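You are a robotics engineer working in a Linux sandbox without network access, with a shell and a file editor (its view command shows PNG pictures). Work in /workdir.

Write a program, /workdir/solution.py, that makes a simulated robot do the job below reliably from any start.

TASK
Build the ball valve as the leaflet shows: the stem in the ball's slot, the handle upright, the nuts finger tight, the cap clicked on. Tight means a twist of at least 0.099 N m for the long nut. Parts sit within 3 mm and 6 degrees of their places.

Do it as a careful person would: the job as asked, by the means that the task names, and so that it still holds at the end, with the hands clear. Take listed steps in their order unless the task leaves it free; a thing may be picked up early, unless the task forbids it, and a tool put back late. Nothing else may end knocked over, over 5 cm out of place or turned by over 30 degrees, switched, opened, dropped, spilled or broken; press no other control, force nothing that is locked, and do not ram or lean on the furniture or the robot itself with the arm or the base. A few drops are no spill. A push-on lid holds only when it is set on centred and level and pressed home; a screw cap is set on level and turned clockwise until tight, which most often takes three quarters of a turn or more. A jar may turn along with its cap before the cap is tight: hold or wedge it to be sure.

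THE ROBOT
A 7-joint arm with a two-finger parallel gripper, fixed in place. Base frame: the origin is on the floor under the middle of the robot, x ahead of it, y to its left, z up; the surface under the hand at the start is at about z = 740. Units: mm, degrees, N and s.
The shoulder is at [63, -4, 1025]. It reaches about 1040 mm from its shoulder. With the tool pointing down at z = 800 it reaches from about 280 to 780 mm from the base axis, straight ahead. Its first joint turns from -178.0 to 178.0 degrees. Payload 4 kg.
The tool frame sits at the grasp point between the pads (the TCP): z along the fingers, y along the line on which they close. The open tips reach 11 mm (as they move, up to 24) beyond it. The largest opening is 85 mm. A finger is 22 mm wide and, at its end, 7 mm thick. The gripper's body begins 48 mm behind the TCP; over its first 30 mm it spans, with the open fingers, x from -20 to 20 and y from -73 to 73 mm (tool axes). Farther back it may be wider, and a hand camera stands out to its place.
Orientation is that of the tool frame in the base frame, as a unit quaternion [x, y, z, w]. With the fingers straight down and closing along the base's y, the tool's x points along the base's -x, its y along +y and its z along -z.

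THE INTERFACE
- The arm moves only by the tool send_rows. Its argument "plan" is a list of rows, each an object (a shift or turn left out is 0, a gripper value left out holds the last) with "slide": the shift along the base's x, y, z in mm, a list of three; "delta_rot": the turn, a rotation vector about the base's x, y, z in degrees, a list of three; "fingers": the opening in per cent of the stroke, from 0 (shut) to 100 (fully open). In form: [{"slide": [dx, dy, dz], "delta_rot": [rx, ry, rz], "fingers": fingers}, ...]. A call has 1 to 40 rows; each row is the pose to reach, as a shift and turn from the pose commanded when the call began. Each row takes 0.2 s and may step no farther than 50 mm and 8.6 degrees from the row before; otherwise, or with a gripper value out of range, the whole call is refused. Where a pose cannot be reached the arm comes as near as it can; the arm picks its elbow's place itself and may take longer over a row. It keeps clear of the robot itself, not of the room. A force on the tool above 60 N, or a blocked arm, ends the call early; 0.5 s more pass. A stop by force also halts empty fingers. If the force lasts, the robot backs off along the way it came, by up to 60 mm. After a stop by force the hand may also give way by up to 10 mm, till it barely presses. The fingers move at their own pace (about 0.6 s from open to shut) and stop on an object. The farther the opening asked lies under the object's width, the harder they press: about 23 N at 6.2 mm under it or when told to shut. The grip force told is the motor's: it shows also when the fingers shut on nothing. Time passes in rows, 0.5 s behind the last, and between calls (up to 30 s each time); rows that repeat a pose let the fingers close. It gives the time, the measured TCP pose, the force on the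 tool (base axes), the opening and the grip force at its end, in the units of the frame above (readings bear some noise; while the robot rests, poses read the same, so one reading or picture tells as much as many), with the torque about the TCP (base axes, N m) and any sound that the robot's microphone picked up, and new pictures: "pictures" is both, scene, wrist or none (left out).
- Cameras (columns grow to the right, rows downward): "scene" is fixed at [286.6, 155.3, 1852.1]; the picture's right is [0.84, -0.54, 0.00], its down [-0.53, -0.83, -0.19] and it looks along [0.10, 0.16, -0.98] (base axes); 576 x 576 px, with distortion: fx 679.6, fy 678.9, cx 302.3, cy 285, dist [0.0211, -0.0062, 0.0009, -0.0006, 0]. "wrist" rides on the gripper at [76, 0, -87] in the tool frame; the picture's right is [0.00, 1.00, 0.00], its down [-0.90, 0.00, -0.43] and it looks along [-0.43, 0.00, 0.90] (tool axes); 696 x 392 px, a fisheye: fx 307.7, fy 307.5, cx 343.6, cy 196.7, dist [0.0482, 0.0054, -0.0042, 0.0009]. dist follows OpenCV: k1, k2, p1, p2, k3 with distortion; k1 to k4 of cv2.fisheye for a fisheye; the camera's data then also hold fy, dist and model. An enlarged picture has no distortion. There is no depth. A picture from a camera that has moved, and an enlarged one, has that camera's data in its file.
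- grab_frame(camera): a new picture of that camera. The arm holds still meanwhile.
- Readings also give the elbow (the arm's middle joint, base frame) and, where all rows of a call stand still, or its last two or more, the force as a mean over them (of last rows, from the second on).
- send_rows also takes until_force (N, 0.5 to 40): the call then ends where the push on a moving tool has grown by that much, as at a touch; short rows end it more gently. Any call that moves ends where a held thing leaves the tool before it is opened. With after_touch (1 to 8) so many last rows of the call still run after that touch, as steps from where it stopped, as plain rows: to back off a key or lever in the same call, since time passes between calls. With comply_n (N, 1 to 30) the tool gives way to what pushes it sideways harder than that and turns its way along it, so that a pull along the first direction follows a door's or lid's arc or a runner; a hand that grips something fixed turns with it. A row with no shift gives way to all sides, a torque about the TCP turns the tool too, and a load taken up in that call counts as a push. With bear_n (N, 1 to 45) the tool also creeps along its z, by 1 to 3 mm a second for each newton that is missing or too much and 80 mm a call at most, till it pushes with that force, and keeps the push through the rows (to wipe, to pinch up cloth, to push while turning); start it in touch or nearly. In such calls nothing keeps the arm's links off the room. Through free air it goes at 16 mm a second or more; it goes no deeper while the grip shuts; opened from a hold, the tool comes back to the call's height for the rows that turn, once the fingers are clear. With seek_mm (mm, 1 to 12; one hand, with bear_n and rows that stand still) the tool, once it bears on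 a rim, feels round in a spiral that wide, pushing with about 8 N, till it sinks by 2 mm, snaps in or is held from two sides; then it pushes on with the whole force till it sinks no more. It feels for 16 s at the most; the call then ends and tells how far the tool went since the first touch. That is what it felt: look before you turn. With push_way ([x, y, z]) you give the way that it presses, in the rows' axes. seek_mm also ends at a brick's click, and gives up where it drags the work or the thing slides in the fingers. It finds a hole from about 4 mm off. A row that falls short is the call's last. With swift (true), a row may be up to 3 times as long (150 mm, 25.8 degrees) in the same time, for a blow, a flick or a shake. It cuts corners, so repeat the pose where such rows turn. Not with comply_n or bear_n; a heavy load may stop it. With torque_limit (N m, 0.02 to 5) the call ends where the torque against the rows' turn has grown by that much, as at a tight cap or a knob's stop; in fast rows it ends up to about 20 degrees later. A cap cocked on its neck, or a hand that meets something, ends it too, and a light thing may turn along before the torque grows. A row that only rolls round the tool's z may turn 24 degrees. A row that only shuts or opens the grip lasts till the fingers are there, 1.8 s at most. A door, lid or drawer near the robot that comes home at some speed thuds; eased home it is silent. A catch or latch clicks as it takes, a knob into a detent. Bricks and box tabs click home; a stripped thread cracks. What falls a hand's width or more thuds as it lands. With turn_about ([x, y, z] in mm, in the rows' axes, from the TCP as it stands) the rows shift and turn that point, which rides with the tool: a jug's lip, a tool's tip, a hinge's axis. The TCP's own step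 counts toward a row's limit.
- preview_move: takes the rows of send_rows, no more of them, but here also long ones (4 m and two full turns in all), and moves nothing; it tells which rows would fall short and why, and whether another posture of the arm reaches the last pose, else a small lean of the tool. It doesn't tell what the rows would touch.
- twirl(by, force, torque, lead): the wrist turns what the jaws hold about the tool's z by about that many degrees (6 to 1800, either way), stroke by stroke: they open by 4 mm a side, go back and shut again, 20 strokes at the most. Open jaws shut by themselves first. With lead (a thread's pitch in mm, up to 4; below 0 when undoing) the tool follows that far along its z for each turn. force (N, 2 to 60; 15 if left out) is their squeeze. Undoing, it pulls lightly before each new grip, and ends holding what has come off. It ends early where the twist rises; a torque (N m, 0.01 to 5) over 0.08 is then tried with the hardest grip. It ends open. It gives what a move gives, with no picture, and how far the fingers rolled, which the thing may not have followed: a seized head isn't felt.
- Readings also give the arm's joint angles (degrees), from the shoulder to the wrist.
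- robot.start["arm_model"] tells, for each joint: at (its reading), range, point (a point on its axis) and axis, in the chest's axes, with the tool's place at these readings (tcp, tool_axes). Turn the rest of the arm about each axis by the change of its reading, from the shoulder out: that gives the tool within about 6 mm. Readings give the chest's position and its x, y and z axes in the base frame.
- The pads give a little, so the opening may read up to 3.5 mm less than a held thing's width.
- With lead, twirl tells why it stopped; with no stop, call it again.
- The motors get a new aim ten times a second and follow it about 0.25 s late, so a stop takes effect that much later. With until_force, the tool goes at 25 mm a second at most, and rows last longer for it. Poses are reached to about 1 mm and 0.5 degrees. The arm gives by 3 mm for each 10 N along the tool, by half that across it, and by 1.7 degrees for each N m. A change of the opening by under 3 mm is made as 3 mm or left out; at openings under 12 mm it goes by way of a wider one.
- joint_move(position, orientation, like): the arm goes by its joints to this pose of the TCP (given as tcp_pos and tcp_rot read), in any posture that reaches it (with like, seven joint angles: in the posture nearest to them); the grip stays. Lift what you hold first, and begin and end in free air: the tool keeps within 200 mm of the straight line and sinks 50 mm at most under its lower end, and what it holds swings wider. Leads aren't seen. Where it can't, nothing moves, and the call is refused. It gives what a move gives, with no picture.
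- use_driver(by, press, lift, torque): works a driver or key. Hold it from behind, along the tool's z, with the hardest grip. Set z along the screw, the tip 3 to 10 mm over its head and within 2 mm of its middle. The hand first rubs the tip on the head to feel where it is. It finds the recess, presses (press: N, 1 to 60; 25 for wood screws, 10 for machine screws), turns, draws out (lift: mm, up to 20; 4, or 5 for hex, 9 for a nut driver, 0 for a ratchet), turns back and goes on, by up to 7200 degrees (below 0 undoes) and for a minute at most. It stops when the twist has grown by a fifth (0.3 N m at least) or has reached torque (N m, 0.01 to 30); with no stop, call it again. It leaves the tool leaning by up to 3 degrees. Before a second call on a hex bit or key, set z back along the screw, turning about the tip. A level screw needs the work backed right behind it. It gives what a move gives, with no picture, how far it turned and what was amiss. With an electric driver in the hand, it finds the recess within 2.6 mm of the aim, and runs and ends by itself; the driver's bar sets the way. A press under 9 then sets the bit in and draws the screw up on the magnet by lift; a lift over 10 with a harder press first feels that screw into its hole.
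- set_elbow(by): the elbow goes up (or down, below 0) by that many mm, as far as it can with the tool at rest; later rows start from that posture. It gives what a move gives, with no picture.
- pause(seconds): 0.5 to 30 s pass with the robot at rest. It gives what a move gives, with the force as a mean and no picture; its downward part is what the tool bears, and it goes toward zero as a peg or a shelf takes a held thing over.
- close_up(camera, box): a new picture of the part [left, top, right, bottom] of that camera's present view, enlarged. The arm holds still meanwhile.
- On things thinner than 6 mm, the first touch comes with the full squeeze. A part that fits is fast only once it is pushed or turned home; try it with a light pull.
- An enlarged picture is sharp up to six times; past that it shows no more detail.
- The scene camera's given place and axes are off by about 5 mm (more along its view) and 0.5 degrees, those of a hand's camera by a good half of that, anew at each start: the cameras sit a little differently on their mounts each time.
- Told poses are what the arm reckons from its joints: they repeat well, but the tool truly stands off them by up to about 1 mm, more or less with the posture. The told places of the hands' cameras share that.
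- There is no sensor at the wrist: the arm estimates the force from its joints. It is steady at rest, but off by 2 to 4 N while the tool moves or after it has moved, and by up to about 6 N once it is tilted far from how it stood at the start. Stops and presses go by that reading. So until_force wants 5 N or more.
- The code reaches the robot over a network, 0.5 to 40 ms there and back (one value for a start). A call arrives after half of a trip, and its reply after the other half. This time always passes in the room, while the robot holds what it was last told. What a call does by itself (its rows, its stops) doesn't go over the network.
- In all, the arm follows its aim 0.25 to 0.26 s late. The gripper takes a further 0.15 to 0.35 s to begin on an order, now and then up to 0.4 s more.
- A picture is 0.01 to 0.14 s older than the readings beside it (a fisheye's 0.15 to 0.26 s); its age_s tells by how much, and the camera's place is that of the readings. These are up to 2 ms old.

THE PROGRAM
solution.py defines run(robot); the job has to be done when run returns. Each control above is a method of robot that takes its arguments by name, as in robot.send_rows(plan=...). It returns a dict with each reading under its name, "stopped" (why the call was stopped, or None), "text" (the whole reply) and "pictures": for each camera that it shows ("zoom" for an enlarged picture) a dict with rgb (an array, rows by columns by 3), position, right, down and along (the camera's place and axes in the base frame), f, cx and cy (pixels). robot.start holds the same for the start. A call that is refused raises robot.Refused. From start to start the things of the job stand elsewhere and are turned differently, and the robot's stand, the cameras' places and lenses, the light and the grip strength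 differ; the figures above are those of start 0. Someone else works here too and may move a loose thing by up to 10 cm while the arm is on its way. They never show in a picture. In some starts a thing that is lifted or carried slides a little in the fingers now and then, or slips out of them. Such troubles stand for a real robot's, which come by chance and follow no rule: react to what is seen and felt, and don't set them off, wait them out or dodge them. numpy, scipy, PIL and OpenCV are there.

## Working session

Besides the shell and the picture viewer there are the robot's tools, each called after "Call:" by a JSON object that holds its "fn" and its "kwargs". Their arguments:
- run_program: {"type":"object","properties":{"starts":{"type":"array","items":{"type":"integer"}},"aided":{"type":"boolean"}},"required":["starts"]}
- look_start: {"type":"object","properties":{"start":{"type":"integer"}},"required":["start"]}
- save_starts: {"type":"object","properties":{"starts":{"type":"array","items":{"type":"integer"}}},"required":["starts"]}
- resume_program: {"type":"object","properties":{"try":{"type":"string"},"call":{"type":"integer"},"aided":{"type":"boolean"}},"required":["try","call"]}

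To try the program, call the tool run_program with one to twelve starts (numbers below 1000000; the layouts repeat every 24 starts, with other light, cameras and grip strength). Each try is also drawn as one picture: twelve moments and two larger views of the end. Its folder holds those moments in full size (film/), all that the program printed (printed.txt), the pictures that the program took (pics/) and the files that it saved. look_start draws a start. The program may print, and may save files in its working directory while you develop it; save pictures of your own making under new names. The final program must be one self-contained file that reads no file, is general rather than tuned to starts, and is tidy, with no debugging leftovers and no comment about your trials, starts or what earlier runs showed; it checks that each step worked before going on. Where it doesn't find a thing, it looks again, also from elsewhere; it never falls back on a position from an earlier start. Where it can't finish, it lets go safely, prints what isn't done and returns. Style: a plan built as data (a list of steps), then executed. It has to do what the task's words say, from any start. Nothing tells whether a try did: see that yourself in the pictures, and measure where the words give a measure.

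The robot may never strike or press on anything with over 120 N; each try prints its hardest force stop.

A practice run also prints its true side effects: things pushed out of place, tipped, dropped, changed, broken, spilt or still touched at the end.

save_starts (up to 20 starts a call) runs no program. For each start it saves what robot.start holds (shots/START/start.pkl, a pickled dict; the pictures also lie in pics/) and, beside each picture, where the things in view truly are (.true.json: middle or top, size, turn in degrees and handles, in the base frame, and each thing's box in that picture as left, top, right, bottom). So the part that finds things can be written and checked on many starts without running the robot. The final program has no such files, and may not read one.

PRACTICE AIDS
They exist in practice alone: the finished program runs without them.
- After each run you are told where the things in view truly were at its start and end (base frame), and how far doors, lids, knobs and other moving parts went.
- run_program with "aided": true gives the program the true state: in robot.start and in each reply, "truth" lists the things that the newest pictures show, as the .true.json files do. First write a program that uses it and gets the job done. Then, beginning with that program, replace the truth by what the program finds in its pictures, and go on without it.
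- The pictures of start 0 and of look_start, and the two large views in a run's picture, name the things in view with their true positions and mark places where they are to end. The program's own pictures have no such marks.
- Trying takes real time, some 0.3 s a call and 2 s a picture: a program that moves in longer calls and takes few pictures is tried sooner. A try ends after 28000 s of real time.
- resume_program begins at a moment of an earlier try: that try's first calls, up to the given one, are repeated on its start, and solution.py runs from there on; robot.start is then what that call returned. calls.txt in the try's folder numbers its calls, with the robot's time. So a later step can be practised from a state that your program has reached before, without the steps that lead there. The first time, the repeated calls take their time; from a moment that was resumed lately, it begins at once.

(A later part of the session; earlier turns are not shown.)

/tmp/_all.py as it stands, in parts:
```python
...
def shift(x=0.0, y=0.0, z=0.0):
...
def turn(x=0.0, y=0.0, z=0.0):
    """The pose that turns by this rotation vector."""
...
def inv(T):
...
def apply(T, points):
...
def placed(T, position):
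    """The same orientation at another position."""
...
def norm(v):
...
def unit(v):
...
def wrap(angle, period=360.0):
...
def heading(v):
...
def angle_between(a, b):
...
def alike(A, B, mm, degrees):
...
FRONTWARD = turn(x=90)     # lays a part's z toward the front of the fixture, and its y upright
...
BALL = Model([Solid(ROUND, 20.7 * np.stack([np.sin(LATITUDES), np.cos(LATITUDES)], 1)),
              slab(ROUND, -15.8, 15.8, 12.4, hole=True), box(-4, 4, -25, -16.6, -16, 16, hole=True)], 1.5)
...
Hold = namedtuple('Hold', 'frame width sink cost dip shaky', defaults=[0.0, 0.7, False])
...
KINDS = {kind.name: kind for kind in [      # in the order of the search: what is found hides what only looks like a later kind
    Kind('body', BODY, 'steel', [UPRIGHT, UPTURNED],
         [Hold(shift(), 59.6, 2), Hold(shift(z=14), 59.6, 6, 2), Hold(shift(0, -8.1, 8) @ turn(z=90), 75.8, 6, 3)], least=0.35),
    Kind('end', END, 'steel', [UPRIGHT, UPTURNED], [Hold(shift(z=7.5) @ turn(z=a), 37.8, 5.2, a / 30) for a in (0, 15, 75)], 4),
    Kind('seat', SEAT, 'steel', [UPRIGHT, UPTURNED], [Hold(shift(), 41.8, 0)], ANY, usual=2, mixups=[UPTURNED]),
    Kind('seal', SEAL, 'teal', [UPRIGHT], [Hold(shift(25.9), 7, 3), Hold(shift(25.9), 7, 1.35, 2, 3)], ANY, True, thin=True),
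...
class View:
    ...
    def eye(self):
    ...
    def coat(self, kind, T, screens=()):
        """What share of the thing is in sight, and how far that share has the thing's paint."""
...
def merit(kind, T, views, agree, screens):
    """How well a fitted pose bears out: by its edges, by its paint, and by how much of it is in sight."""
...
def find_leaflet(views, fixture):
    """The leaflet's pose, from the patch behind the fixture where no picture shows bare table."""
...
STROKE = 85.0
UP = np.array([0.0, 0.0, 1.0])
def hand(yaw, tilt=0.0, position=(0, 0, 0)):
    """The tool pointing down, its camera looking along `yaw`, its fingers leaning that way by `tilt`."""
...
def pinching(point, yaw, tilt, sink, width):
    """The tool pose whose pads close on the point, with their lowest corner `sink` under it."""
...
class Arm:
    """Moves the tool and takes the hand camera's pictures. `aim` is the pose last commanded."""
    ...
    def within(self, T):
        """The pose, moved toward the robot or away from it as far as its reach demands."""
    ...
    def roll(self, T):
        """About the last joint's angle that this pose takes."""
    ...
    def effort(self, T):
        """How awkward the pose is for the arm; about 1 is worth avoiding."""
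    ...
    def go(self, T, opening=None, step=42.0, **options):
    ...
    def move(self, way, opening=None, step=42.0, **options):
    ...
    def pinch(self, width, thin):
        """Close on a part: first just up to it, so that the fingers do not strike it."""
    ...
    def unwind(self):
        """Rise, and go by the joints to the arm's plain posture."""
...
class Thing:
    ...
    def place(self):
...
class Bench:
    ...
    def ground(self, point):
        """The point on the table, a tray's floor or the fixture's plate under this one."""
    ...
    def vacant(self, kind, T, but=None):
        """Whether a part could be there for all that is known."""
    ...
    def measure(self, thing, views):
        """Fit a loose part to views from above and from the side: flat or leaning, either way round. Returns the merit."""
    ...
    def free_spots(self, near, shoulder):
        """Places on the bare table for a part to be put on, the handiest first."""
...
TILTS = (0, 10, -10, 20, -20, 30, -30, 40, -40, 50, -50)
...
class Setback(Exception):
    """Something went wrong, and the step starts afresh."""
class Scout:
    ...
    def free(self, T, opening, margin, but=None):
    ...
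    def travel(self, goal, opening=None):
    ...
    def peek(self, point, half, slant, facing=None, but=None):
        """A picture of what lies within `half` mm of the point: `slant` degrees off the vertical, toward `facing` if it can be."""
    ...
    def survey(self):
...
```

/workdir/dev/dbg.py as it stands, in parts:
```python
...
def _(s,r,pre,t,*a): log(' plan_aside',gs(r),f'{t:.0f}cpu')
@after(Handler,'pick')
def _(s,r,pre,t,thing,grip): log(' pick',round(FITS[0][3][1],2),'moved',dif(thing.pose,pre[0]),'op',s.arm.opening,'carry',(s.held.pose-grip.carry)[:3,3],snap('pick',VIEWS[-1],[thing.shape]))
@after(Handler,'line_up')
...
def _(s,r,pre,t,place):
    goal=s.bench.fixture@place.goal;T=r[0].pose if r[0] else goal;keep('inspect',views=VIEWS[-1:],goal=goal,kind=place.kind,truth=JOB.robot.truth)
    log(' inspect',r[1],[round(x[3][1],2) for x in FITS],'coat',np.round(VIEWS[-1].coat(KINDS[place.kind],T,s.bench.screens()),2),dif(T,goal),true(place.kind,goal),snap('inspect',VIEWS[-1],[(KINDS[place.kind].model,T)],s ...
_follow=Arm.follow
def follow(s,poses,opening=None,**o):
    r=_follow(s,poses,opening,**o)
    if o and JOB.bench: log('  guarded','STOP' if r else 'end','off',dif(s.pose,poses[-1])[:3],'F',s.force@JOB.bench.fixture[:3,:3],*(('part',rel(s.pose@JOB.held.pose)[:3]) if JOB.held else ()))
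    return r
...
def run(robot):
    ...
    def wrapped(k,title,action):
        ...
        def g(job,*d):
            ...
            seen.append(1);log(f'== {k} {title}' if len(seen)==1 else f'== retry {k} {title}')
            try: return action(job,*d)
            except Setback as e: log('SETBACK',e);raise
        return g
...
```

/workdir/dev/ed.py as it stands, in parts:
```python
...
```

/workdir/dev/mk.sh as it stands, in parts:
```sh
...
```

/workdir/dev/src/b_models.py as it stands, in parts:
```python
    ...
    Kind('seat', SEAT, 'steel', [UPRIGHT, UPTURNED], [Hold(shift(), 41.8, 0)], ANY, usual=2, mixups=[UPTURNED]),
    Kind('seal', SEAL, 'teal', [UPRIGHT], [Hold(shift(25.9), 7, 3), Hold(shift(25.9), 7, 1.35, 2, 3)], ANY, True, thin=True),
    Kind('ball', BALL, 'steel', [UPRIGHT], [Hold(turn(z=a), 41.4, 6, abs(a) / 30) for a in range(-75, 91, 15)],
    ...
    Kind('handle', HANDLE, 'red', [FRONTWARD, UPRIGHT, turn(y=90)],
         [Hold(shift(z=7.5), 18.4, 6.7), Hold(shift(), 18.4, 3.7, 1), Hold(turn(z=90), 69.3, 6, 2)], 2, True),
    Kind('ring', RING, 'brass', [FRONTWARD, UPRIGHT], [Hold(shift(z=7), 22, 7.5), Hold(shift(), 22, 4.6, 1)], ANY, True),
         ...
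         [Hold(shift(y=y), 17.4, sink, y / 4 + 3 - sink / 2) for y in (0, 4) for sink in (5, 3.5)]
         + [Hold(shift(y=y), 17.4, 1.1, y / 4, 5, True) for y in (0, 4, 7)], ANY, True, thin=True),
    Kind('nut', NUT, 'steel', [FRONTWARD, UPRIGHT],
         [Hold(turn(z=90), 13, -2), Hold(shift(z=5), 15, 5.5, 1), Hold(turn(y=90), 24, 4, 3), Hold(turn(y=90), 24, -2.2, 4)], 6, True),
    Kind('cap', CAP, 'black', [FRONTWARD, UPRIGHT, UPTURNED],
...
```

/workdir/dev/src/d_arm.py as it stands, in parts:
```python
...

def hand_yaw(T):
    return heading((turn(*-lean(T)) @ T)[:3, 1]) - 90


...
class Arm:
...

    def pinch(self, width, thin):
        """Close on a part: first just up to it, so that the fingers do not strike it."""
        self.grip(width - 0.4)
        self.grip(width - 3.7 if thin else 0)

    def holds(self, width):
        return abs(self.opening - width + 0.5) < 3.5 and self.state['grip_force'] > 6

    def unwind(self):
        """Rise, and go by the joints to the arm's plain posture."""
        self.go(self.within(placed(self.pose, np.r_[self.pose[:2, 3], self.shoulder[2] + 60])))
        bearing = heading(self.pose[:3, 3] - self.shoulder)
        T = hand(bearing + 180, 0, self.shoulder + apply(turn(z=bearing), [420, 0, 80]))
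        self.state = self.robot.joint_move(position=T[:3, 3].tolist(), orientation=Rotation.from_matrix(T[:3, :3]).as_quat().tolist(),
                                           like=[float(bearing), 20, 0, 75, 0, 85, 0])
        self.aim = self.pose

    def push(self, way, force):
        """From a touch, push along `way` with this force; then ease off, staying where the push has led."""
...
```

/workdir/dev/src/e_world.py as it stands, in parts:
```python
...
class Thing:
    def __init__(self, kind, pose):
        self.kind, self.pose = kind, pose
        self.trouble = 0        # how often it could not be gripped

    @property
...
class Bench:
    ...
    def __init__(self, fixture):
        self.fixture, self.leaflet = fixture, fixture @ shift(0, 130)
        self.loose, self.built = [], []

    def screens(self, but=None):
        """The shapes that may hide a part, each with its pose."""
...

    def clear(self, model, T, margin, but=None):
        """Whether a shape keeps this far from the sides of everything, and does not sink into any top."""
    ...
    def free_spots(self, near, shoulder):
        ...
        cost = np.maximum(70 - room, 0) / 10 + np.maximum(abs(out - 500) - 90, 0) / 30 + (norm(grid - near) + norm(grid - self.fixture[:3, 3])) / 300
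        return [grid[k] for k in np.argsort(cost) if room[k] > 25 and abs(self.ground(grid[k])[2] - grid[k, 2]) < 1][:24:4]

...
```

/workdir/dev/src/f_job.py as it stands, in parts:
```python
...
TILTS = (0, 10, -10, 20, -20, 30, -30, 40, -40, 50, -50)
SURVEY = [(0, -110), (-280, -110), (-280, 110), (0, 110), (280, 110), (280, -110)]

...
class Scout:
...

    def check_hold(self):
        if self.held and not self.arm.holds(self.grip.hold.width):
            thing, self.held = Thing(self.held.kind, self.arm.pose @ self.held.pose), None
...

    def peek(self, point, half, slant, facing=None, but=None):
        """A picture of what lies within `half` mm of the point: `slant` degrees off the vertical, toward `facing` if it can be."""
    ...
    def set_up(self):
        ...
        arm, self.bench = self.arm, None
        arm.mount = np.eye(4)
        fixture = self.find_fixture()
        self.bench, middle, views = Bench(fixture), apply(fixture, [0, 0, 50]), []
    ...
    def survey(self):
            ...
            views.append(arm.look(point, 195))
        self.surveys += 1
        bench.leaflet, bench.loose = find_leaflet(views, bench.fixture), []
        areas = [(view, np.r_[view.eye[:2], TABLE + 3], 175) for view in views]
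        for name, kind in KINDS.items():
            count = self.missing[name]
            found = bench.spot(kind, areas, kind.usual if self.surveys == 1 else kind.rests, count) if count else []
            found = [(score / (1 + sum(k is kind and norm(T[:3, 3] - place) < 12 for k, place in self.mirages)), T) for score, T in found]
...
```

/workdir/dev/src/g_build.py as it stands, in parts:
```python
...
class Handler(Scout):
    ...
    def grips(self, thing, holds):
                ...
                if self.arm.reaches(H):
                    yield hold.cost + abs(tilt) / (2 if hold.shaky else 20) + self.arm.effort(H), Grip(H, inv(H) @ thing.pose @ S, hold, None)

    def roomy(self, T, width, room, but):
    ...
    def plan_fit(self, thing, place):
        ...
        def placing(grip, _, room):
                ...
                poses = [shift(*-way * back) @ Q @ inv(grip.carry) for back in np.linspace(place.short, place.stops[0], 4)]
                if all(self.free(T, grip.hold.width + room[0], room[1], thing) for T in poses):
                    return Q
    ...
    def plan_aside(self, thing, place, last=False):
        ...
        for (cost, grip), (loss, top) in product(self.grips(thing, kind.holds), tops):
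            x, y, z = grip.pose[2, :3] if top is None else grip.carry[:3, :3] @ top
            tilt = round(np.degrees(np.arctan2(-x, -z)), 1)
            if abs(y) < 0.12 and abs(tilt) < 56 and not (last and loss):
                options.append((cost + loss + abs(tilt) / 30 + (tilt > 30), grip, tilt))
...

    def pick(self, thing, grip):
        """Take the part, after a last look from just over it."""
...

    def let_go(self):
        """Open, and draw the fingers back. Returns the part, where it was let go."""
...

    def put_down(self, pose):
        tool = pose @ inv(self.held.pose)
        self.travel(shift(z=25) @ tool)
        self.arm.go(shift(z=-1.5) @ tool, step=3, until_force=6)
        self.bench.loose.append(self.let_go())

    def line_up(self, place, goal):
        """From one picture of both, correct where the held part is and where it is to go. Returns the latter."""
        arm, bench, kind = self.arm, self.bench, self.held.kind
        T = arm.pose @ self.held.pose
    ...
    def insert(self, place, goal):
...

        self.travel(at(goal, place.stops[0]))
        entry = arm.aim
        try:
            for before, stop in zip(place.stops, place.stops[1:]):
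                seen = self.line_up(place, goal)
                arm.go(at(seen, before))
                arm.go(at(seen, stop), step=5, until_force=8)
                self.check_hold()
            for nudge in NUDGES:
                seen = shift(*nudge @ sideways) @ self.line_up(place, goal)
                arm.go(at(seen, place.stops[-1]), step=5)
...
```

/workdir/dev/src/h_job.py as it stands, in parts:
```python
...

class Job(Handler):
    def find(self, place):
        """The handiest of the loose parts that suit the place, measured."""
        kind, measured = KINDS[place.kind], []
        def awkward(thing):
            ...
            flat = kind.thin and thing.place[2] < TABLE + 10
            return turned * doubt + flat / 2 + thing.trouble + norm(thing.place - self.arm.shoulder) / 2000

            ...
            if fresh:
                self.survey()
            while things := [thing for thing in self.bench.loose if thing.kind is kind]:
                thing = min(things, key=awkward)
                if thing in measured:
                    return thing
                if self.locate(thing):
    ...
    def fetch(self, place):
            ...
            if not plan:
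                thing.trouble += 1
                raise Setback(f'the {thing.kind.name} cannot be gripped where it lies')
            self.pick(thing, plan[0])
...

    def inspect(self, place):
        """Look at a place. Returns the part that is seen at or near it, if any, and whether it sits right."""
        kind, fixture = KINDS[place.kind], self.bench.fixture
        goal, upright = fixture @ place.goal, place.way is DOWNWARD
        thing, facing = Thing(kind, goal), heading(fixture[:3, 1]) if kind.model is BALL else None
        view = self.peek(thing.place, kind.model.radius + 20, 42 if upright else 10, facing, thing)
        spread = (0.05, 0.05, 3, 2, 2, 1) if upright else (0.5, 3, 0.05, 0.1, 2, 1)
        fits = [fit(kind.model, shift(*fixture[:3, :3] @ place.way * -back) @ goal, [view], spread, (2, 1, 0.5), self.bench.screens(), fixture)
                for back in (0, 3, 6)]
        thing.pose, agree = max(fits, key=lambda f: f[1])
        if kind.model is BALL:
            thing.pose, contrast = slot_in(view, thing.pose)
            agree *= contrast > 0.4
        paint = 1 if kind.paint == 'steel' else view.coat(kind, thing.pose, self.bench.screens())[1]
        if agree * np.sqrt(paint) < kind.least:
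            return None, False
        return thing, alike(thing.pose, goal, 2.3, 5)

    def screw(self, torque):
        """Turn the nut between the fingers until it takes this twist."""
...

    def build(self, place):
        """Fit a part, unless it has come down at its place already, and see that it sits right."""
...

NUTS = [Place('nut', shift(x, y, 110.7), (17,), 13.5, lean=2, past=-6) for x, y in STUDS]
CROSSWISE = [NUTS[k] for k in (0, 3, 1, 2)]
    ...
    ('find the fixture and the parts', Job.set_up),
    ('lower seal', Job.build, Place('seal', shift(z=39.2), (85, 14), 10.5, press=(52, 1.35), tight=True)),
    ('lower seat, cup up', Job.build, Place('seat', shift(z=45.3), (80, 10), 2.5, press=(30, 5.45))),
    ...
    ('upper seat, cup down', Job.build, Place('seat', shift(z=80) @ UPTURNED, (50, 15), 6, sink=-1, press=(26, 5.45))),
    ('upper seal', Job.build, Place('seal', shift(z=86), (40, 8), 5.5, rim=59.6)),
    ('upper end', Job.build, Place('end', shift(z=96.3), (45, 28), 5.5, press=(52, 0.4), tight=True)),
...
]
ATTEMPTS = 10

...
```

```bash
cd /workdir/dev; cat > /tmp/e.py <<'EOF'
from ed import *
# models
sub('b_models',"[Hold(shift(25.9), 7, 3), Hold(shift(25.9), 7, 1.35, 2, 3)]","[Hold(shift(25.9), 7, 1.35, 0, 3)]")
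sub('b_models',"[Hold(shift(z=7.5), 18.4, 6.7), Hold(shift(), 18.4, 3.7, 1),","[Hold(shift(z=7.5), 18.4, 3.7), Hold(shift(), 18.4, 3.7, 1),")
sub('b_models',"Hold(shift(y=y), 17.4, 1.1, y / 4, 5, True)","Hold(shift(y=y), 17.4, 1.1, y / 4, 3.5, True)")
# arm
cut('d_arm',"    def pinch(self, width, thin):","    def unwind(self):",'''    def pinch(self, width, thin):
        """Close on a part: first just up to it, so that the fingers do not strike it."""
        self.grip(width - 0.4)
        self.grip(width - 3.7 if thin else 0)

    def nip(self, width):
        """Close on a flat part until it is just felt; a harder grip with the pads' very ends squeezes it out."""
        for under in (0.7, 1.2, 1.7):
            self.follow([self.aim] * 3, width - under)
            if self.state['grip_force'] > 1.2:
                break
            self.grip(width + 5)

    def holds(self, hold):
        return abs(self.opening - hold.width + 0.5) < 3.5 and self.state['grip_force'] > (0.4 if hold.shaky else 6)

''')
sub('d_arm','''    def push(self, way, force):''','''    def touch(self, T, force, step):
        """Go toward T until something is met; a first stop may be the force reading's drift. Returns how far short it is."""
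        if self.go(T, step=step, until_force=force) and norm((self.pose - T)[:3, 3]) > 4:
            self.go(T, step=2, until_force=force)
        return norm((self.pose - T)[:3, 3])

    def push(self, way, force):''')
sub('d_arm','''def hand_yaw(T):''','''def tilt_for(up):
    """The hand's tilt at which this direction of the tool frame points up."""
    return round(np.degrees(np.arctan2(-up[0], -up[2])), 1)


def hand_yaw(T):''')
# world
sub('e_world','''        self.trouble = 0        # how often it could not be gripped
''','')
sub('e_world','''        self.loose, self.built = [], []
''','''        self.loose, self.built = [], []
        self.misses = []        # where a part could not be taken or put down, with the hand's orientation
''')
sub('e_world','''    def clear(self, model''','''    def trouble(self, place):
        return sum(norm(T[:3, 3] - place) < 20 for T in self.misses)

    def clear(self, model''')
sub('e_world',"if room[k] > 25 and abs(self.ground(grid[k])[2] - grid[k, 2]) < 1][:24:4]","""if room[k] > 25 and not self.trouble(grid[k])
                and abs(self.ground(grid[k])[2] - grid[k, 2]) < 1][:24:4]""")
# scout
sub('f_job',"SURVEY = [(0, -110), (-280, -110), (-280, 110), (0, 110), (280, 110), (280, -110)]","SURVEY = [(-100, -120), (-300, -120), (-280, 110), (0, 110), (280, 110), (300, -120), (100, -120)]")
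sub('f_job',"self.arm.holds(self.grip.hold.width)","self.arm.holds(self.grip.hold)")
sub('f_job','''        self.survey()

''','''        self.survey()
        if len(self.bench.loose) < self.missing.total():
            self.survey()

''')
sub('f_job','''        self.surveys += 1
        bench.leaflet, bench.loose = find_leaflet(views, bench.fixture), []
''','''        if not self.surveys:
            bench.leaflet = find_leaflet(views, bench.fixture)
        self.surveys, bench.loose = self.surveys + 1, []
''')
sub('f_job',"kind.usual if self.surveys == 1 else kind.rests","kind.rests if bench.built else kind.usual")
sub('f_job',"        arm.mount = np.eye(4)\n","        arm.mount, self.surveys = np.eye(4), 0\n")
# handler
sub('g_build','''                    yield hold.cost + abs(tilt) / (2 if hold.shaky else 20) + self.arm.effort(H), Grip(H, inv(H) @ thing.pose @ S, hold, None)
''','''                    tried = sum(alike(placed(H, thing.place), T, 20, 25) for T in self.bench.misses)
                    cost = hold.cost + abs(tilt) / (2 if thing.kind.thin and hold.sink < 2 else 20) + self.arm.effort(H) + tried
                    yield cost, Grip(H, inv(H) @ thing.pose @ S, hold, None)
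''')
sub('g_build',"if all(self.free(T, grip.hold.width + room[0], room[1], thing) for T in poses):","if all(self.free(T, grip.hold.width + gap, room[1], thing) for gap in (room[0], 0) for T in poses):")
sub('g_build','''            x, y, z = grip.pose[2, :3] if top is None else grip.carry[:3, :3] @ top
            tilt = round(np.degrees(np.arctan2(-x, -z)), 1)
            if abs(y) < 0.12 and abs(tilt) < 56 and not (last and loss):''','''            up = grip.pose[2, :3] if top is None else grip.carry[:3, :3] @ top
            tilt = tilt_for(up)
            if abs(up[1]) < 0.12 and abs(tilt) < 56 and not (last and loss):''')
cut('g_build',"    def pick(self, thing, grip):","    def let_go(self):",'''    def pick(self, thing, grip, away=UP * 25):
        """Take the part, after a last look from just over it."""
        arm, bench, kind, hold, screens = self.arm, self.bench, thing.kind, grip.hold, self.bench.screens(thing)
        self.travel(grip.pose @ shift(z=-45), grip.opening)
        view = arm.look(thing.place, kind.model.radius + 14)
        T, agree = fit(kind.model, thing.pose, [view], (2, 2, 0.005, 0.005, 0.005, 0.05), (3, 1.6, 0.9, 0.5), screens)
        if merit(kind, T, [view], agree, screens) < 0.6 * kind.least or not alike(T, thing.pose, 4, 8):
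            raise Setback(f'the {kind.name} has been moved')
        pose, thing.pose = T @ inv(thing.pose) @ grip.pose, T
        bench.misses.append(placed(pose, thing.place))
        arm.go(pose @ shift(z=-45))
        if arm.touch(shift(z=2) @ pose, 9, 5) > 2:
            arm.go(pose @ shift(z=-45))
            raise Setback(f'the fingers met something beside the {kind.name}')
        arm.go(shift(z=-hold.dip) @ pose, hold.width + 5, step=3)
        arm.nip(hold.width) if hold.shaky else arm.pinch(hold.width, kind.thin)
        carry = inv(arm.pose) @ pose @ grip.carry
        carry[1, 3] = grip.carry[1, 3]
        if arm.holds(hold):
            arm.go(shift(*unit(away) * 4) @ pose, step=4)
        if not arm.holds(hold):
            arm.go(shift(z=1) @ pose, max(grip.opening, arm.opening + 5))
            arm.go(pose @ shift(z=-45))
            raise Setback(f'the fingers did not get hold of the {kind.name}')
        bench.misses.pop()
        bench.loose.remove(thing)
        self.held, self.grip = Thing(kind, carry), grip
        arm.go(shift(*away) @ pose, step=13)
        self.check_hold()

''')
cut('g_build',"    def put_down(self, pose):","    def line_up(",'''    def put_down(self, pose):
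        tool = pose @ inv(self.held.pose)
        self.travel(shift(z=25) @ tool)
        if self.arm.touch(shift(z=-1.5) @ tool, 6, 3) > 7:
            self.bench.misses.append(placed(np.eye(4), self.bench.ground(pose[:3, 3])))
            raise Setback(f'something lies where the {self.held.kind.name} was to be put down')
        self.bench.loose.append(self.let_go())

''')
sub('g_build','''        self.travel(at(goal, place.stops[0]))
''','''        def sight():
            seen = self.line_up(place, goal)
            T = at(seen, place.short)
            if not alike(self.held.pose, self.grip.carry, 3, 4) and (
                    angle_between(T[:3, 2], -UP) > place.lean + 4 or not self.free(T, self.grip.hold.width, -0.5)):
                raise Setback(f'the {self.held.kind.name} has slid in the fingers')
            return seen

        self.travel(at(goal, place.stops[0]))
''')
sub('g_build','''                seen = self.line_up(place, goal)
                arm.go(at(seen, before))
                arm.go(at(seen, stop), step=5, until_force=8)
''','''                seen = sight()
                arm.go(at(seen, before))
                arm.touch(at(seen, stop), 8, 5)
''')
sub('g_build',"@ sideways) @ self.line_up(place, goal)","@ sideways) @ sight()")
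# job
sub('h_job',"flat / 2 + thing.trouble + norm","flat / 2 + self.bench.trouble(thing.place) / 3 + norm")
sub('h_job',"                thing.trouble += 1\n","                self.bench.misses += [shift(*thing.place)] * 3\n")
cut('h_job',"    def inspect(self, place):","    def screw(",'''    def inspect(self, place):
        """Look at a place, from several sides if need be. Returns the part that is seen at or near it, or None."""
        kind, fixture = KINDS[place.kind], self.bench.fixture
        goal, upright, ahead = fixture @ place.goal, place.way is DOWNWARD, heading(fixture[:3, 1])
        starts = [shift(*fixture[:3, :3] @ place.way * -back) @ goal @ turn(z=yaw) for back in (0, 3, 6, 9)
                  for yaw in range(0, 60 if kind.fold == 6 else 1, 15)]
        spread = (0.05, 0.05, 3, 2, 2, 1) if upright else (0.5, 3, 0.05, 0.1, 2, 1)
        for slant, facing in ((42 if upright else 10, ahead if kind.model is BALL else None), (30, ahead + 35), (30, ahead - 35)):
            thing, screens = Thing(kind, goal), self.bench.screens()
            view = self.peek(thing.place, kind.model.radius + 20, slant, facing, thing)
            thing.pose, agree = max((fit(kind.model, T, [view], spread, (2, 1, 0.5), screens, fixture) for T in starts), key=lambda f: f[1])
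            if kind.model is BALL:
                thing.pose, contrast = slot_in(view, thing.pose)
                agree *= contrast > 0.4
            if agree * np.sqrt(1 if kind.paint == 'steel' else view.coat(kind, thing.pose, screens)[1]) > kind.least:
                return thing
        return None

''')
sub('h_job','''

class Job(Handler):''','''
    def suits(self, T):
        """Whether a part at T, in the fixture's frame, sits right."""
        if KINDS[self.kind].fold > 4:
            return norm((T - self.goal)[:3, 3]) < 2.3 and angle_between(T[:3, 2], self.goal[:3, 2]) < 5
        return alike(T, self.goal, 2.3, 5)


class Job(Handler):''')
cut('h_job',"    def build(self, place):","NUTS = [",'''    def settle(self, place, thing):
        """Help a part on that has stopped short of its place."""
        if place.kind == 'nut':
            self.tighten(place, 0.06, thing.pose)
        if place.rim:
            self.centre(place)
        if place.press:
            self.press(place, 48)

    def take_off(self, place, thing):
        """Take a part off the valve, and set it aside."""
        self.bench.measure(thing, [self.peek(thing.place, thing.kind.model.radius + 16, slant, but=thing) for slant in (0, 38)])
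        plan = self.plan_fit(thing, place) or self.plan_aside(thing, place)
        if plan:
            self.bench.loose.append(thing)
            self.pick(thing, plan[0], self.bench.fixture[:3, :3] @ place.way * -place.stops[0])
            self.lost = None

    def build(self, place):
        """Fit a part, unless it has come down at its place already, and see that it sits right."""
        bench, goal = self.bench, self.bench.fixture @ place.goal
        if not (self.lost and norm((self.lost.place - goal[:3, 3])[:2]) < 60 and self.inspect(place)):
            self.fit_in(place)
        bench.loose = [thing for thing in bench.loose if thing is not self.lost]
        if place.rim:
            self.centre(place)
        if place.tight and 'snap' not in self.arm.heard:
            self.press(place, 30)
        for tries in (2, 1, 0):
            thing = self.inspect(place)
            if not thing:
                self.drop_at(KINDS[place.kind], goal)
                raise Setback(f'the {place.kind} is not at its place')
            if place.suits(inv(bench.fixture) @ thing.pose):
                break
            if not tries:
                if place.kind != 'nut':
                    self.take_off(place, thing)
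                raise Setback(f'the {place.kind} does not sit right')
            self.settle(place, thing)
        self.lost = None
        bench.built.append(Thing(KINDS[place.kind], goal))
        self.missing[place.kind] -= 1

    def tighten(self, place, torque, nut=None):
        arm, (hold, *_) = self.arm, KINDS['nut'].holds
        goal = self.bench.fixture @ place.goal
        point = goal[:3, 3] + UP * (0 if nut is None else (nut - goal)[2, 3])
        T = min((pinching(point, heading(goal[:3, 0]) + yaw, 0, hold.sink, hold.width) for yaw in range(45, 360, 90)), key=arm.effort)
        self.travel(shift(z=16) @ T, 23)
        if arm.touch(T, 8, 4) > 3:
            raise Setback('the fingers do not go over the nut')
        self.screw(torque)
        arm.move(UP * 30, step=15)

    def withdraw(self):
        self.travel(self.arm.within(self.bench.fixture @ hand(90, 0, (0, -120, 330))), STROKE)

    def recover(self):
        """After a setback: put down whatever is held, as level as it can be."""
        if self.held:
            kind, carry = self.held.kind, self.held.pose
            tops = [(carry @ S)[:3, :3] @ rest[2, :3] for rest in kind.rests for S in kind.twins]
            level = min((tilt_for(up) for up in tops if abs(up[1]) < 0.2), key=abs, default=0)
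            grip, spots = self.grip._replace(carry=carry), self.bench.free_spots(self.arm.pose[:3, 3], self.arm.shoulder)
            pose = next((Q for fall in (0, 2, 4, 7, 11, 16, 25) for tilt in (np.clip(level, -50, 50), 0)
                         for Q in self.spare_poses(self.held, grip, tilt, ROOMS[1], spots, fall)), None)
            if pose is None:
                raise Setback(f'there is no place to put the {kind.name} down')
            self.put_down(pose)


''')
cut('f_job',"    def check_hold(self):","    def peek(",'''    def drop_at(self, kind, T):
        """Note that a part has come down somewhere under this pose."""
        self.lost = Thing(kind, placed(T, self.bench.ground(T[:3, 3]) + UP * kind.rests[0][2, 3]))
        self.bench.loose.append(self.lost)

    def check_hold(self):
        if self.held and not self.arm.holds(self.grip.hold):
            thing, self.held = self.held, None
            self.drop_at(thing.kind, self.arm.pose @ thing.pose)
            raise Setback(f'the {thing.kind.name} slipped out of the fingers')

''')
sub('h_job',"(85, 14), 10.5, press=","(85, 14), 10.5, lean=2, press=")
sub('h_job',"(40, 8), 5.5, rim=","(40, 8), 5.5, lean=2, rim=")
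cut('h_job',"ATTEMPTS = 10",None,'''ATTEMPTS = 20


def attempt(job, title, action, *details):
    """Do one step, starting afresh after each setback. Returns whether it is done."""
    for _ in range(ATTEMPTS):
        try:
            job.recover()
            action(job, *details)
            return True
        except (Setback, job.robot.Refused) as setback:
            print(f'{title}: {setback}')
    return False


def execute(job, plan):
    for done, step in enumerate(plan):
        if not attempt(job, *step):
            if job.bench:
                attempt(job, *plan[-1])
            print('Not done:', '; '.join(title for title, *_ in plan[done:]))
            return
    print('The valve is built.')


def run(robot):
    job = Job(robot)
    job.missing = Counter(details[0].kind for _, action, *details in PLAN if action is Job.build)
    execute(job, PLAN)
''')
D='/workdir/dev/dbg.py'
cut(D,"    goal=s.bench.fixture@place.goal;T=r[0].pose","_follow=Arm.follow",'''    goal=s.bench.fixture@place.goal;T=r.pose if r else goal;keep('inspect',views=VIEWS[-1:],goal=goal,kind=place.kind,truth=JOB.robot.truth)
    by={}
    for x in FITS: by[id(x[2][0])]=max(by.get(id(x[2][0]),0),round(x[3][1],2))
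    log(' inspect',place.kind,r and place.suits(inv(s.bench.fixture)@T),list(by.values()),'coat',np.round(VIEWS[-1].coat(KINDS[place.kind],T,s.bench.screens()),2),dif(T,goal),true(place.kind,goal),snap('inspect',VIEWS[-1],[(KINDS[place.kind].model,T)],s.bench.screens()))
''')
sub(D,"def _(s,r,pre,t,thing,grip): log(' pick',","def _(s,r,pre,t,thing,grip,*a): log(' pick',f'g{s.arm.state[\"grip_force\"]}',")
sub(D,"""            try: return action(job,*d)
""","""            try:
                if cfg.get('neg') and len(seen)==1 and action is Job.build: log('NEG');job.inspect(d[0])
                return action(job,*d)
""")
sub(D,"    if o and JOB.bench: log(","    if o and JOB.bench and (r or JOB.held): log(")
EOF
PYTHONPATH=. python3 /tmp/e.py && ./mk.sh "dict(neg=1)" && python3 --version && time python3 t16.py 18 13 8 1
```

```text
Python 3.13.15
18: seal[10>10,10] seat ball body stem seat seal end(-10,10) washer[0>0,10]<11s> washer[0>0,10]<10s> washer[0>0,10]<12s> washer nut[0>0,10][40>-50,10] nut[-10>-10,10][40>-50,10] nut[0>0,10][40>-50,10] nut!!! ring(20,10) handle cap(10,10) 45
13: seal seat ball body stem(-10,10) seat(10,10) seal end washer[0>0,10]<16s> washer[0>0,10]<13s> washer[0>0,10]<16s> washer(0,7) nut[0>0,10][40>-50,10] nut[0>0,10][40>-50,10] nut[-10>-10,10][40>-50,10] nut[0>0,10][40>-50,10] ring[30>30,10](10,10) handle cap(10,10) 60
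8: seal seat ball body stem seat seal end[-20>-20,10] washer[0>0,10]<14s> washer[0>0,10]<16s> washer washer nut[50>-40,10] nut[0>0,10][40>-50,10] nut[40>-50,10] nut[0>0,10][40>-50,10] ring(20,10) handle cap(10,10) 43
1: seal seat ball body stem seat seal end washer[0>0,10]<14s> washer[0>0,10]<15s> washer washer nut[10>10,10][40>-50,10] nut[40>-50,10] nut[0>0,10][0>0,10][40>-50,10] nut[40>-50,10] ring[30>30,10](10,10) handle cap(10,10) 42
real	1m42.636s
user	3m9.354s
sys	0m0.299s
```

```bash
cd /workdir/dev; cat > t23.py <<'EOF'
from t20 import *
j,b,F=setup(18)
th=[t for t in b.loose if t.kind.name=='nut' and norm(apply(inv(F),t.place)[:2]-[15,103])<10][0]
print(inv(F)@th.pose, b.leaflet is not None, apply(inv(F),b.leaflet[:3,3]))
tl=lambda T:f'{np.degrees(np.arctan2(-T[2,0],-T[2,2])):.0f} yaw {wrap(hand_yaw(T)-heading(F[:3,1])):.0f}'
for title,a,*d in PLAN:
    if a is not Job.build: continue
    p=d[0]
    if p.kind in('seal','end','washer','nut'):
        g=[(round(c,1),g.hold.width,g.hold.sink,tl(g.pose),k) for c,g in j.grips(th,th.kind.holds) for k,room in enumerate(ROOMS) if j.roomy(g.pose,g.hold.width,room,th)]
        print(title,len(g),sorted(set(g))[:4])
    b.built.append(Thing(KINDS[p.kind],F@p.goal))
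for n in range(24):
    j,b,F=setup(n)
    print(n,[(t.kind.name,apply(inv(F),t.place)[:2].round().astype(int).tolist(),round(norm((t.place-j.arm.shoulder)[:2]))) for t in b.loose if (abs(apply(inv(F),t.place)[0])<130 and apply(inv(F),t.place)[1]>-75) or norm((t.place-j.arm.shoulder)[:2])>770])
EOF
python3 t23.py
```

```text
[[ -0.99  -0.    -0.15  14.87]
 [ -0.15   0.     0.99 103.14]
 [ -0.     1.    -0.     6.5 ]
 [  0.     0.     0.     1.  ]] True [ 11.3  185.46   0.  ]
lower seal 6 [(np.float64(2.5), 15, 5.5, '10 yaw 9', 0), (np.float64(2.5), 15, 5.5, '10 yaw 9', 1), (np.float64(2.5), 15, 5.5, '10 yaw 9', 2)]
upper seal 6 [(np.float64(2.5), 15, 5.5, '10 yaw 9', 0), (np.float64(2.5), 15, 5.5, '10 yaw 9', 1), (np.float64(2.5), 15, 5.5, '10 yaw 9', 2)]
upper end 6 [(np.float64(2.5), 15, 5.5, '10 yaw 9', 0), (np.float64(2.5), 15, 5.5, '10 yaw 9', 1), (np.float64(2.5), 15, 5.5, '10 yaw 9', 2)]
washer 1 0 []
washer 2 0 []
washer 3 0 []
washer 4 0 []
nut 1 0 []
nut 2 0 []
nut 3 0 []
nut 4 0 []
0 [('nut', [46, 96], 667)]
1 [('seat', [-66, 120], 646), ('nut', [-115, 9], 543)]
2 [('nut', [-69, 110], 643)]
3 [('seat', [41, 108], 738), ('seal', [-255, 60], 790), ('nut', [-28, 115], 758), ('nut', [118, -9], 615)]
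4 [('body', [-74, 98], 656), ('nut', [100, 131], 654)]
5 [('ball', [-71, 84], 690)]
6 [('ball', [-128, -69], 393), ('nut', [35, 122], 582), ('nut', [-67, -48], 407)]
7 [('nut', [-11, 101], 625)]
8 [('end', [-399, 80], 811), ('seat', [-19, 107], 651)]
9 [('seat', [-102, 82], 574), ('nut', [79, 78], 532)]
10 [('nut', [91, 82], 658), ('nut', [228, 257], 852)]
11 [('nut', [-83, 128], 713)]
12 [('seat', [-38, 126], 596), ('ball', [-217, 252], 775), ('nut', [-122, 6], 512), ('nut', [28, 105], 564)]
13 [('nut', [83, -72], 384)]
14 [('nut', [397, 149], 830)]
15 [('ball', [-306, 205], 853), ('nut', [-33, 107], 685), ('nut', [43, 133], 706)]
16 [('seat', [88, 121], 644), ('nut', [105, -39], 485), ('nut', [121, -74], 450)]
17 [('seat', [-401, 104], 869), ('nut', [98, 70], 677), ('nut', [104, 124], 730)]
18 [('seat', [-102, 50], 692), ('nut', [110, 75], 699), ('nut', [15, 103], 727)]
19 [('seat', [-139, 128], 776), ('seal', [-253, 62], 776)]
20 [('ball', [-344, 147], 772)]
21 [('seat', [-416, 25], 782), ('nut', [-14, 81], 623)]
22 [('seat', [42, 109], 733), ('ball', [-120, -62], 572), ('nut', [-99, 44], 673)]
23 [('ball', [-267, 176], 786)]
```

```bash
cd /workdir/dev; cat > /tmp/e.py <<'EOF'
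from ed import *
sub('b_models',"""Hold(turn(y=90), 24, 4, 3), Hold(turn(y=90), 24, -2.2, 4)], 6, True),""","""Hold(turn(y=90), 24, 4, 3), Hold(turn(y=90), 24, -2.2, 5),
          Hold(shift(7) @ turn(y=90), 24, 4, 4)], 6, True),""")
sub('g_build','''    def pick(self, thing''','''    def plan_shove(self, thing):
        """Where the shut fingers start and how they move to push the part to where it can be gripped; or None."""
        kind, bench, here = thing.kind, self.bench, thing.pose
        ground, behind = bench.ground(thing.place), kind.model.radius + 14
        for far, bearing in product((25, 60, 120), np.roll(range(0, 360, 30), bench.trouble(thing.place))):
            side, way = (apply(turn(z=heading(bench.fixture[:3, 0]) + bearing), v) for v in ([0, 1, 0], [1, 0, 0]))
            ends = [shift(*way * far * share) @ here for share in (0.3, 0.6, 1)]
            if not all(bench.clear(kind.model, shift(z=1) @ T, 0.5, thing) and bench.vacant(kind, T, thing) for T in ends):
                continue
            thing.pose = ends[-1]
            gained = any(self.roomy(grip.pose, grip.hold.width, ROOMS[0], thing) for _, grip in self.grips(thing, kind.holds))
            thing.pose, stroke = here, way * (far + 12)
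            for tilt, yaw, aside in product(TILTS[:7], range(0, 360, 90), (0, 5, -5)) if gained else ():
                T = pinching(ground + UP * 5 - way * behind + side * aside, heading(way) + yaw, tilt, 4, 0)
                if all(self.free(shift(*step) @ T, 0, 1, thing) for step in (UP * 40, 0 * UP, stroke / 3, stroke * 2 / 3, stroke)):
                    return T, stroke
        return None

    def shove(self, thing):
        plan, arm = self.plan_shove(thing), self.arm
        self.bench.misses += [shift(*thing.place)] * 2
        if plan:
            T, stroke = plan
            self.travel(shift(z=40) @ T, 0)
            if arm.touch(T, 8, 5) < 3:
                arm.go(shift(z=-2.5 * thing.kind.thin) @ T)
                arm.move(stroke, step=4, until_force=15)
                thing.pose = shift(*(arm.pose - T)[:2, 3] - 12 * unit(stroke)[:2]) @ thing.pose
                arm.move(-3 * unit(stroke))
            arm.move(UP * 40, step=15)

    def pick(self, thing''')
sub('h_job',"                self.bench.misses += [shift(*thing.place)] * 3\n","                self.shove(thing)\n")
D='/workdir/dev/dbg.py'
sub(D,"@after(Handler,'pick')","""@after(Handler,'plan_shove')
def _(s,r,pre,t,*a): log(' plan_shove',r and (rel(r[0]),r[1]@s.bench.fixture[:3,:3]),f'{t:.0f}cpu')
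@after(Handler,'pick')""")
EOF
PYTHONPATH=. python3 /tmp/e.py; cat > t23.py <<'EOF'
from t20 import *
j,b,F=setup(18)
th=[t for t in b.loose if t.kind.name=='nut' and norm(apply(inv(F),t.place)[:2]-[15,103])<10][0]
for title,a,*d in PLAN[:13]:
    if a is Job.build: b.built.append(Thing(KINDS[d[0].kind],F@d[0].goal))
tl=lambda T:f'{np.degrees(np.arctan2(-T[2,0],-T[2,2])):.0f} yaw {wrap(hand_yaw(T)-heading(F[:3,1])):.0f}'
def test(th):
    t=time.time();p=j.plan_aside(th,NUTS[0] if th.kind.name=='nut' else PLAN[9][2]);print('aside',p and (p[0].hold[1:],tl(p[0].pose)),round(time.time()-t))
    t=time.time();r=j.plan_shove(th);print(r and (apply(inv(F),r[0][:3,3]),tl(r[0]),r[1]@F[:3,:3]),round(time.time()-t))
test(th)
for x,y,a in((0,65.6,90),(0,70,0),(84,0,0),(90,0,90),(0,-65.6,90),(122,40,0)):
    th.pose=F@shift(x,y,6.5)@turn(z=a)@FRONTWARD;print(x,y,a);test(th)
th=[t for t in b.loose if t.kind.name=='washer'][0]
for x,y in((173,64),(210,37)):
    th.pose=F@shift(x,y,7);print(x,y);test(th)
EOF
python3 t23.py
```

```text
aside None 0
(array([ 40.94, 113.36,  26.77]), '10 yaw 30', array([-32.04, -18.5 ,  -0.  ])) 2
0 65.6 90
aside ((24, 4, 4, 0.7, False), '0 yaw 0') 1
None 5
0 70 0
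aside None 1
None 4
84 0 0
aside ((24, 4, 4, 0.7, False), '0 yaw 90') 1
None 3
90 0 90
aside ((15, 5.5, 1, 0.7, False), '40 yaw 90') 1
(array([ 94.2 , -27.67,  26.79]), '10 yaw 90', array([-0.  , 37.  , -0.02])) 2
0 -65.6 90
aside ((24, 4, 4, 0.7, False), '-10 yaw -180') 2
None 8
122 40 0
aside ((24, 4, 4, 0.7, False), '10 yaw 90') 3
None 4
173 64
aside ((17.4, 1.1, 1.75, 3.5, True), '0 yaw 90') 6
(array([172.99,  37.13,  33.55]), '20 yaw 0', array([ -0.  , 132.  ,  -0.09])) 39
210 37
aside ((17.4, 1.1, 1.0, 3.5, True), '0 yaw -180') 5
(array([187.25,  37.02,  31.22]), '0 yaw -90', array([37.  ,  0.  ,  0.02])) 10
```

```bash
cd /workdir/dev; ./mk.sh "dict(neg=1)"
```

```text
(no output)
```

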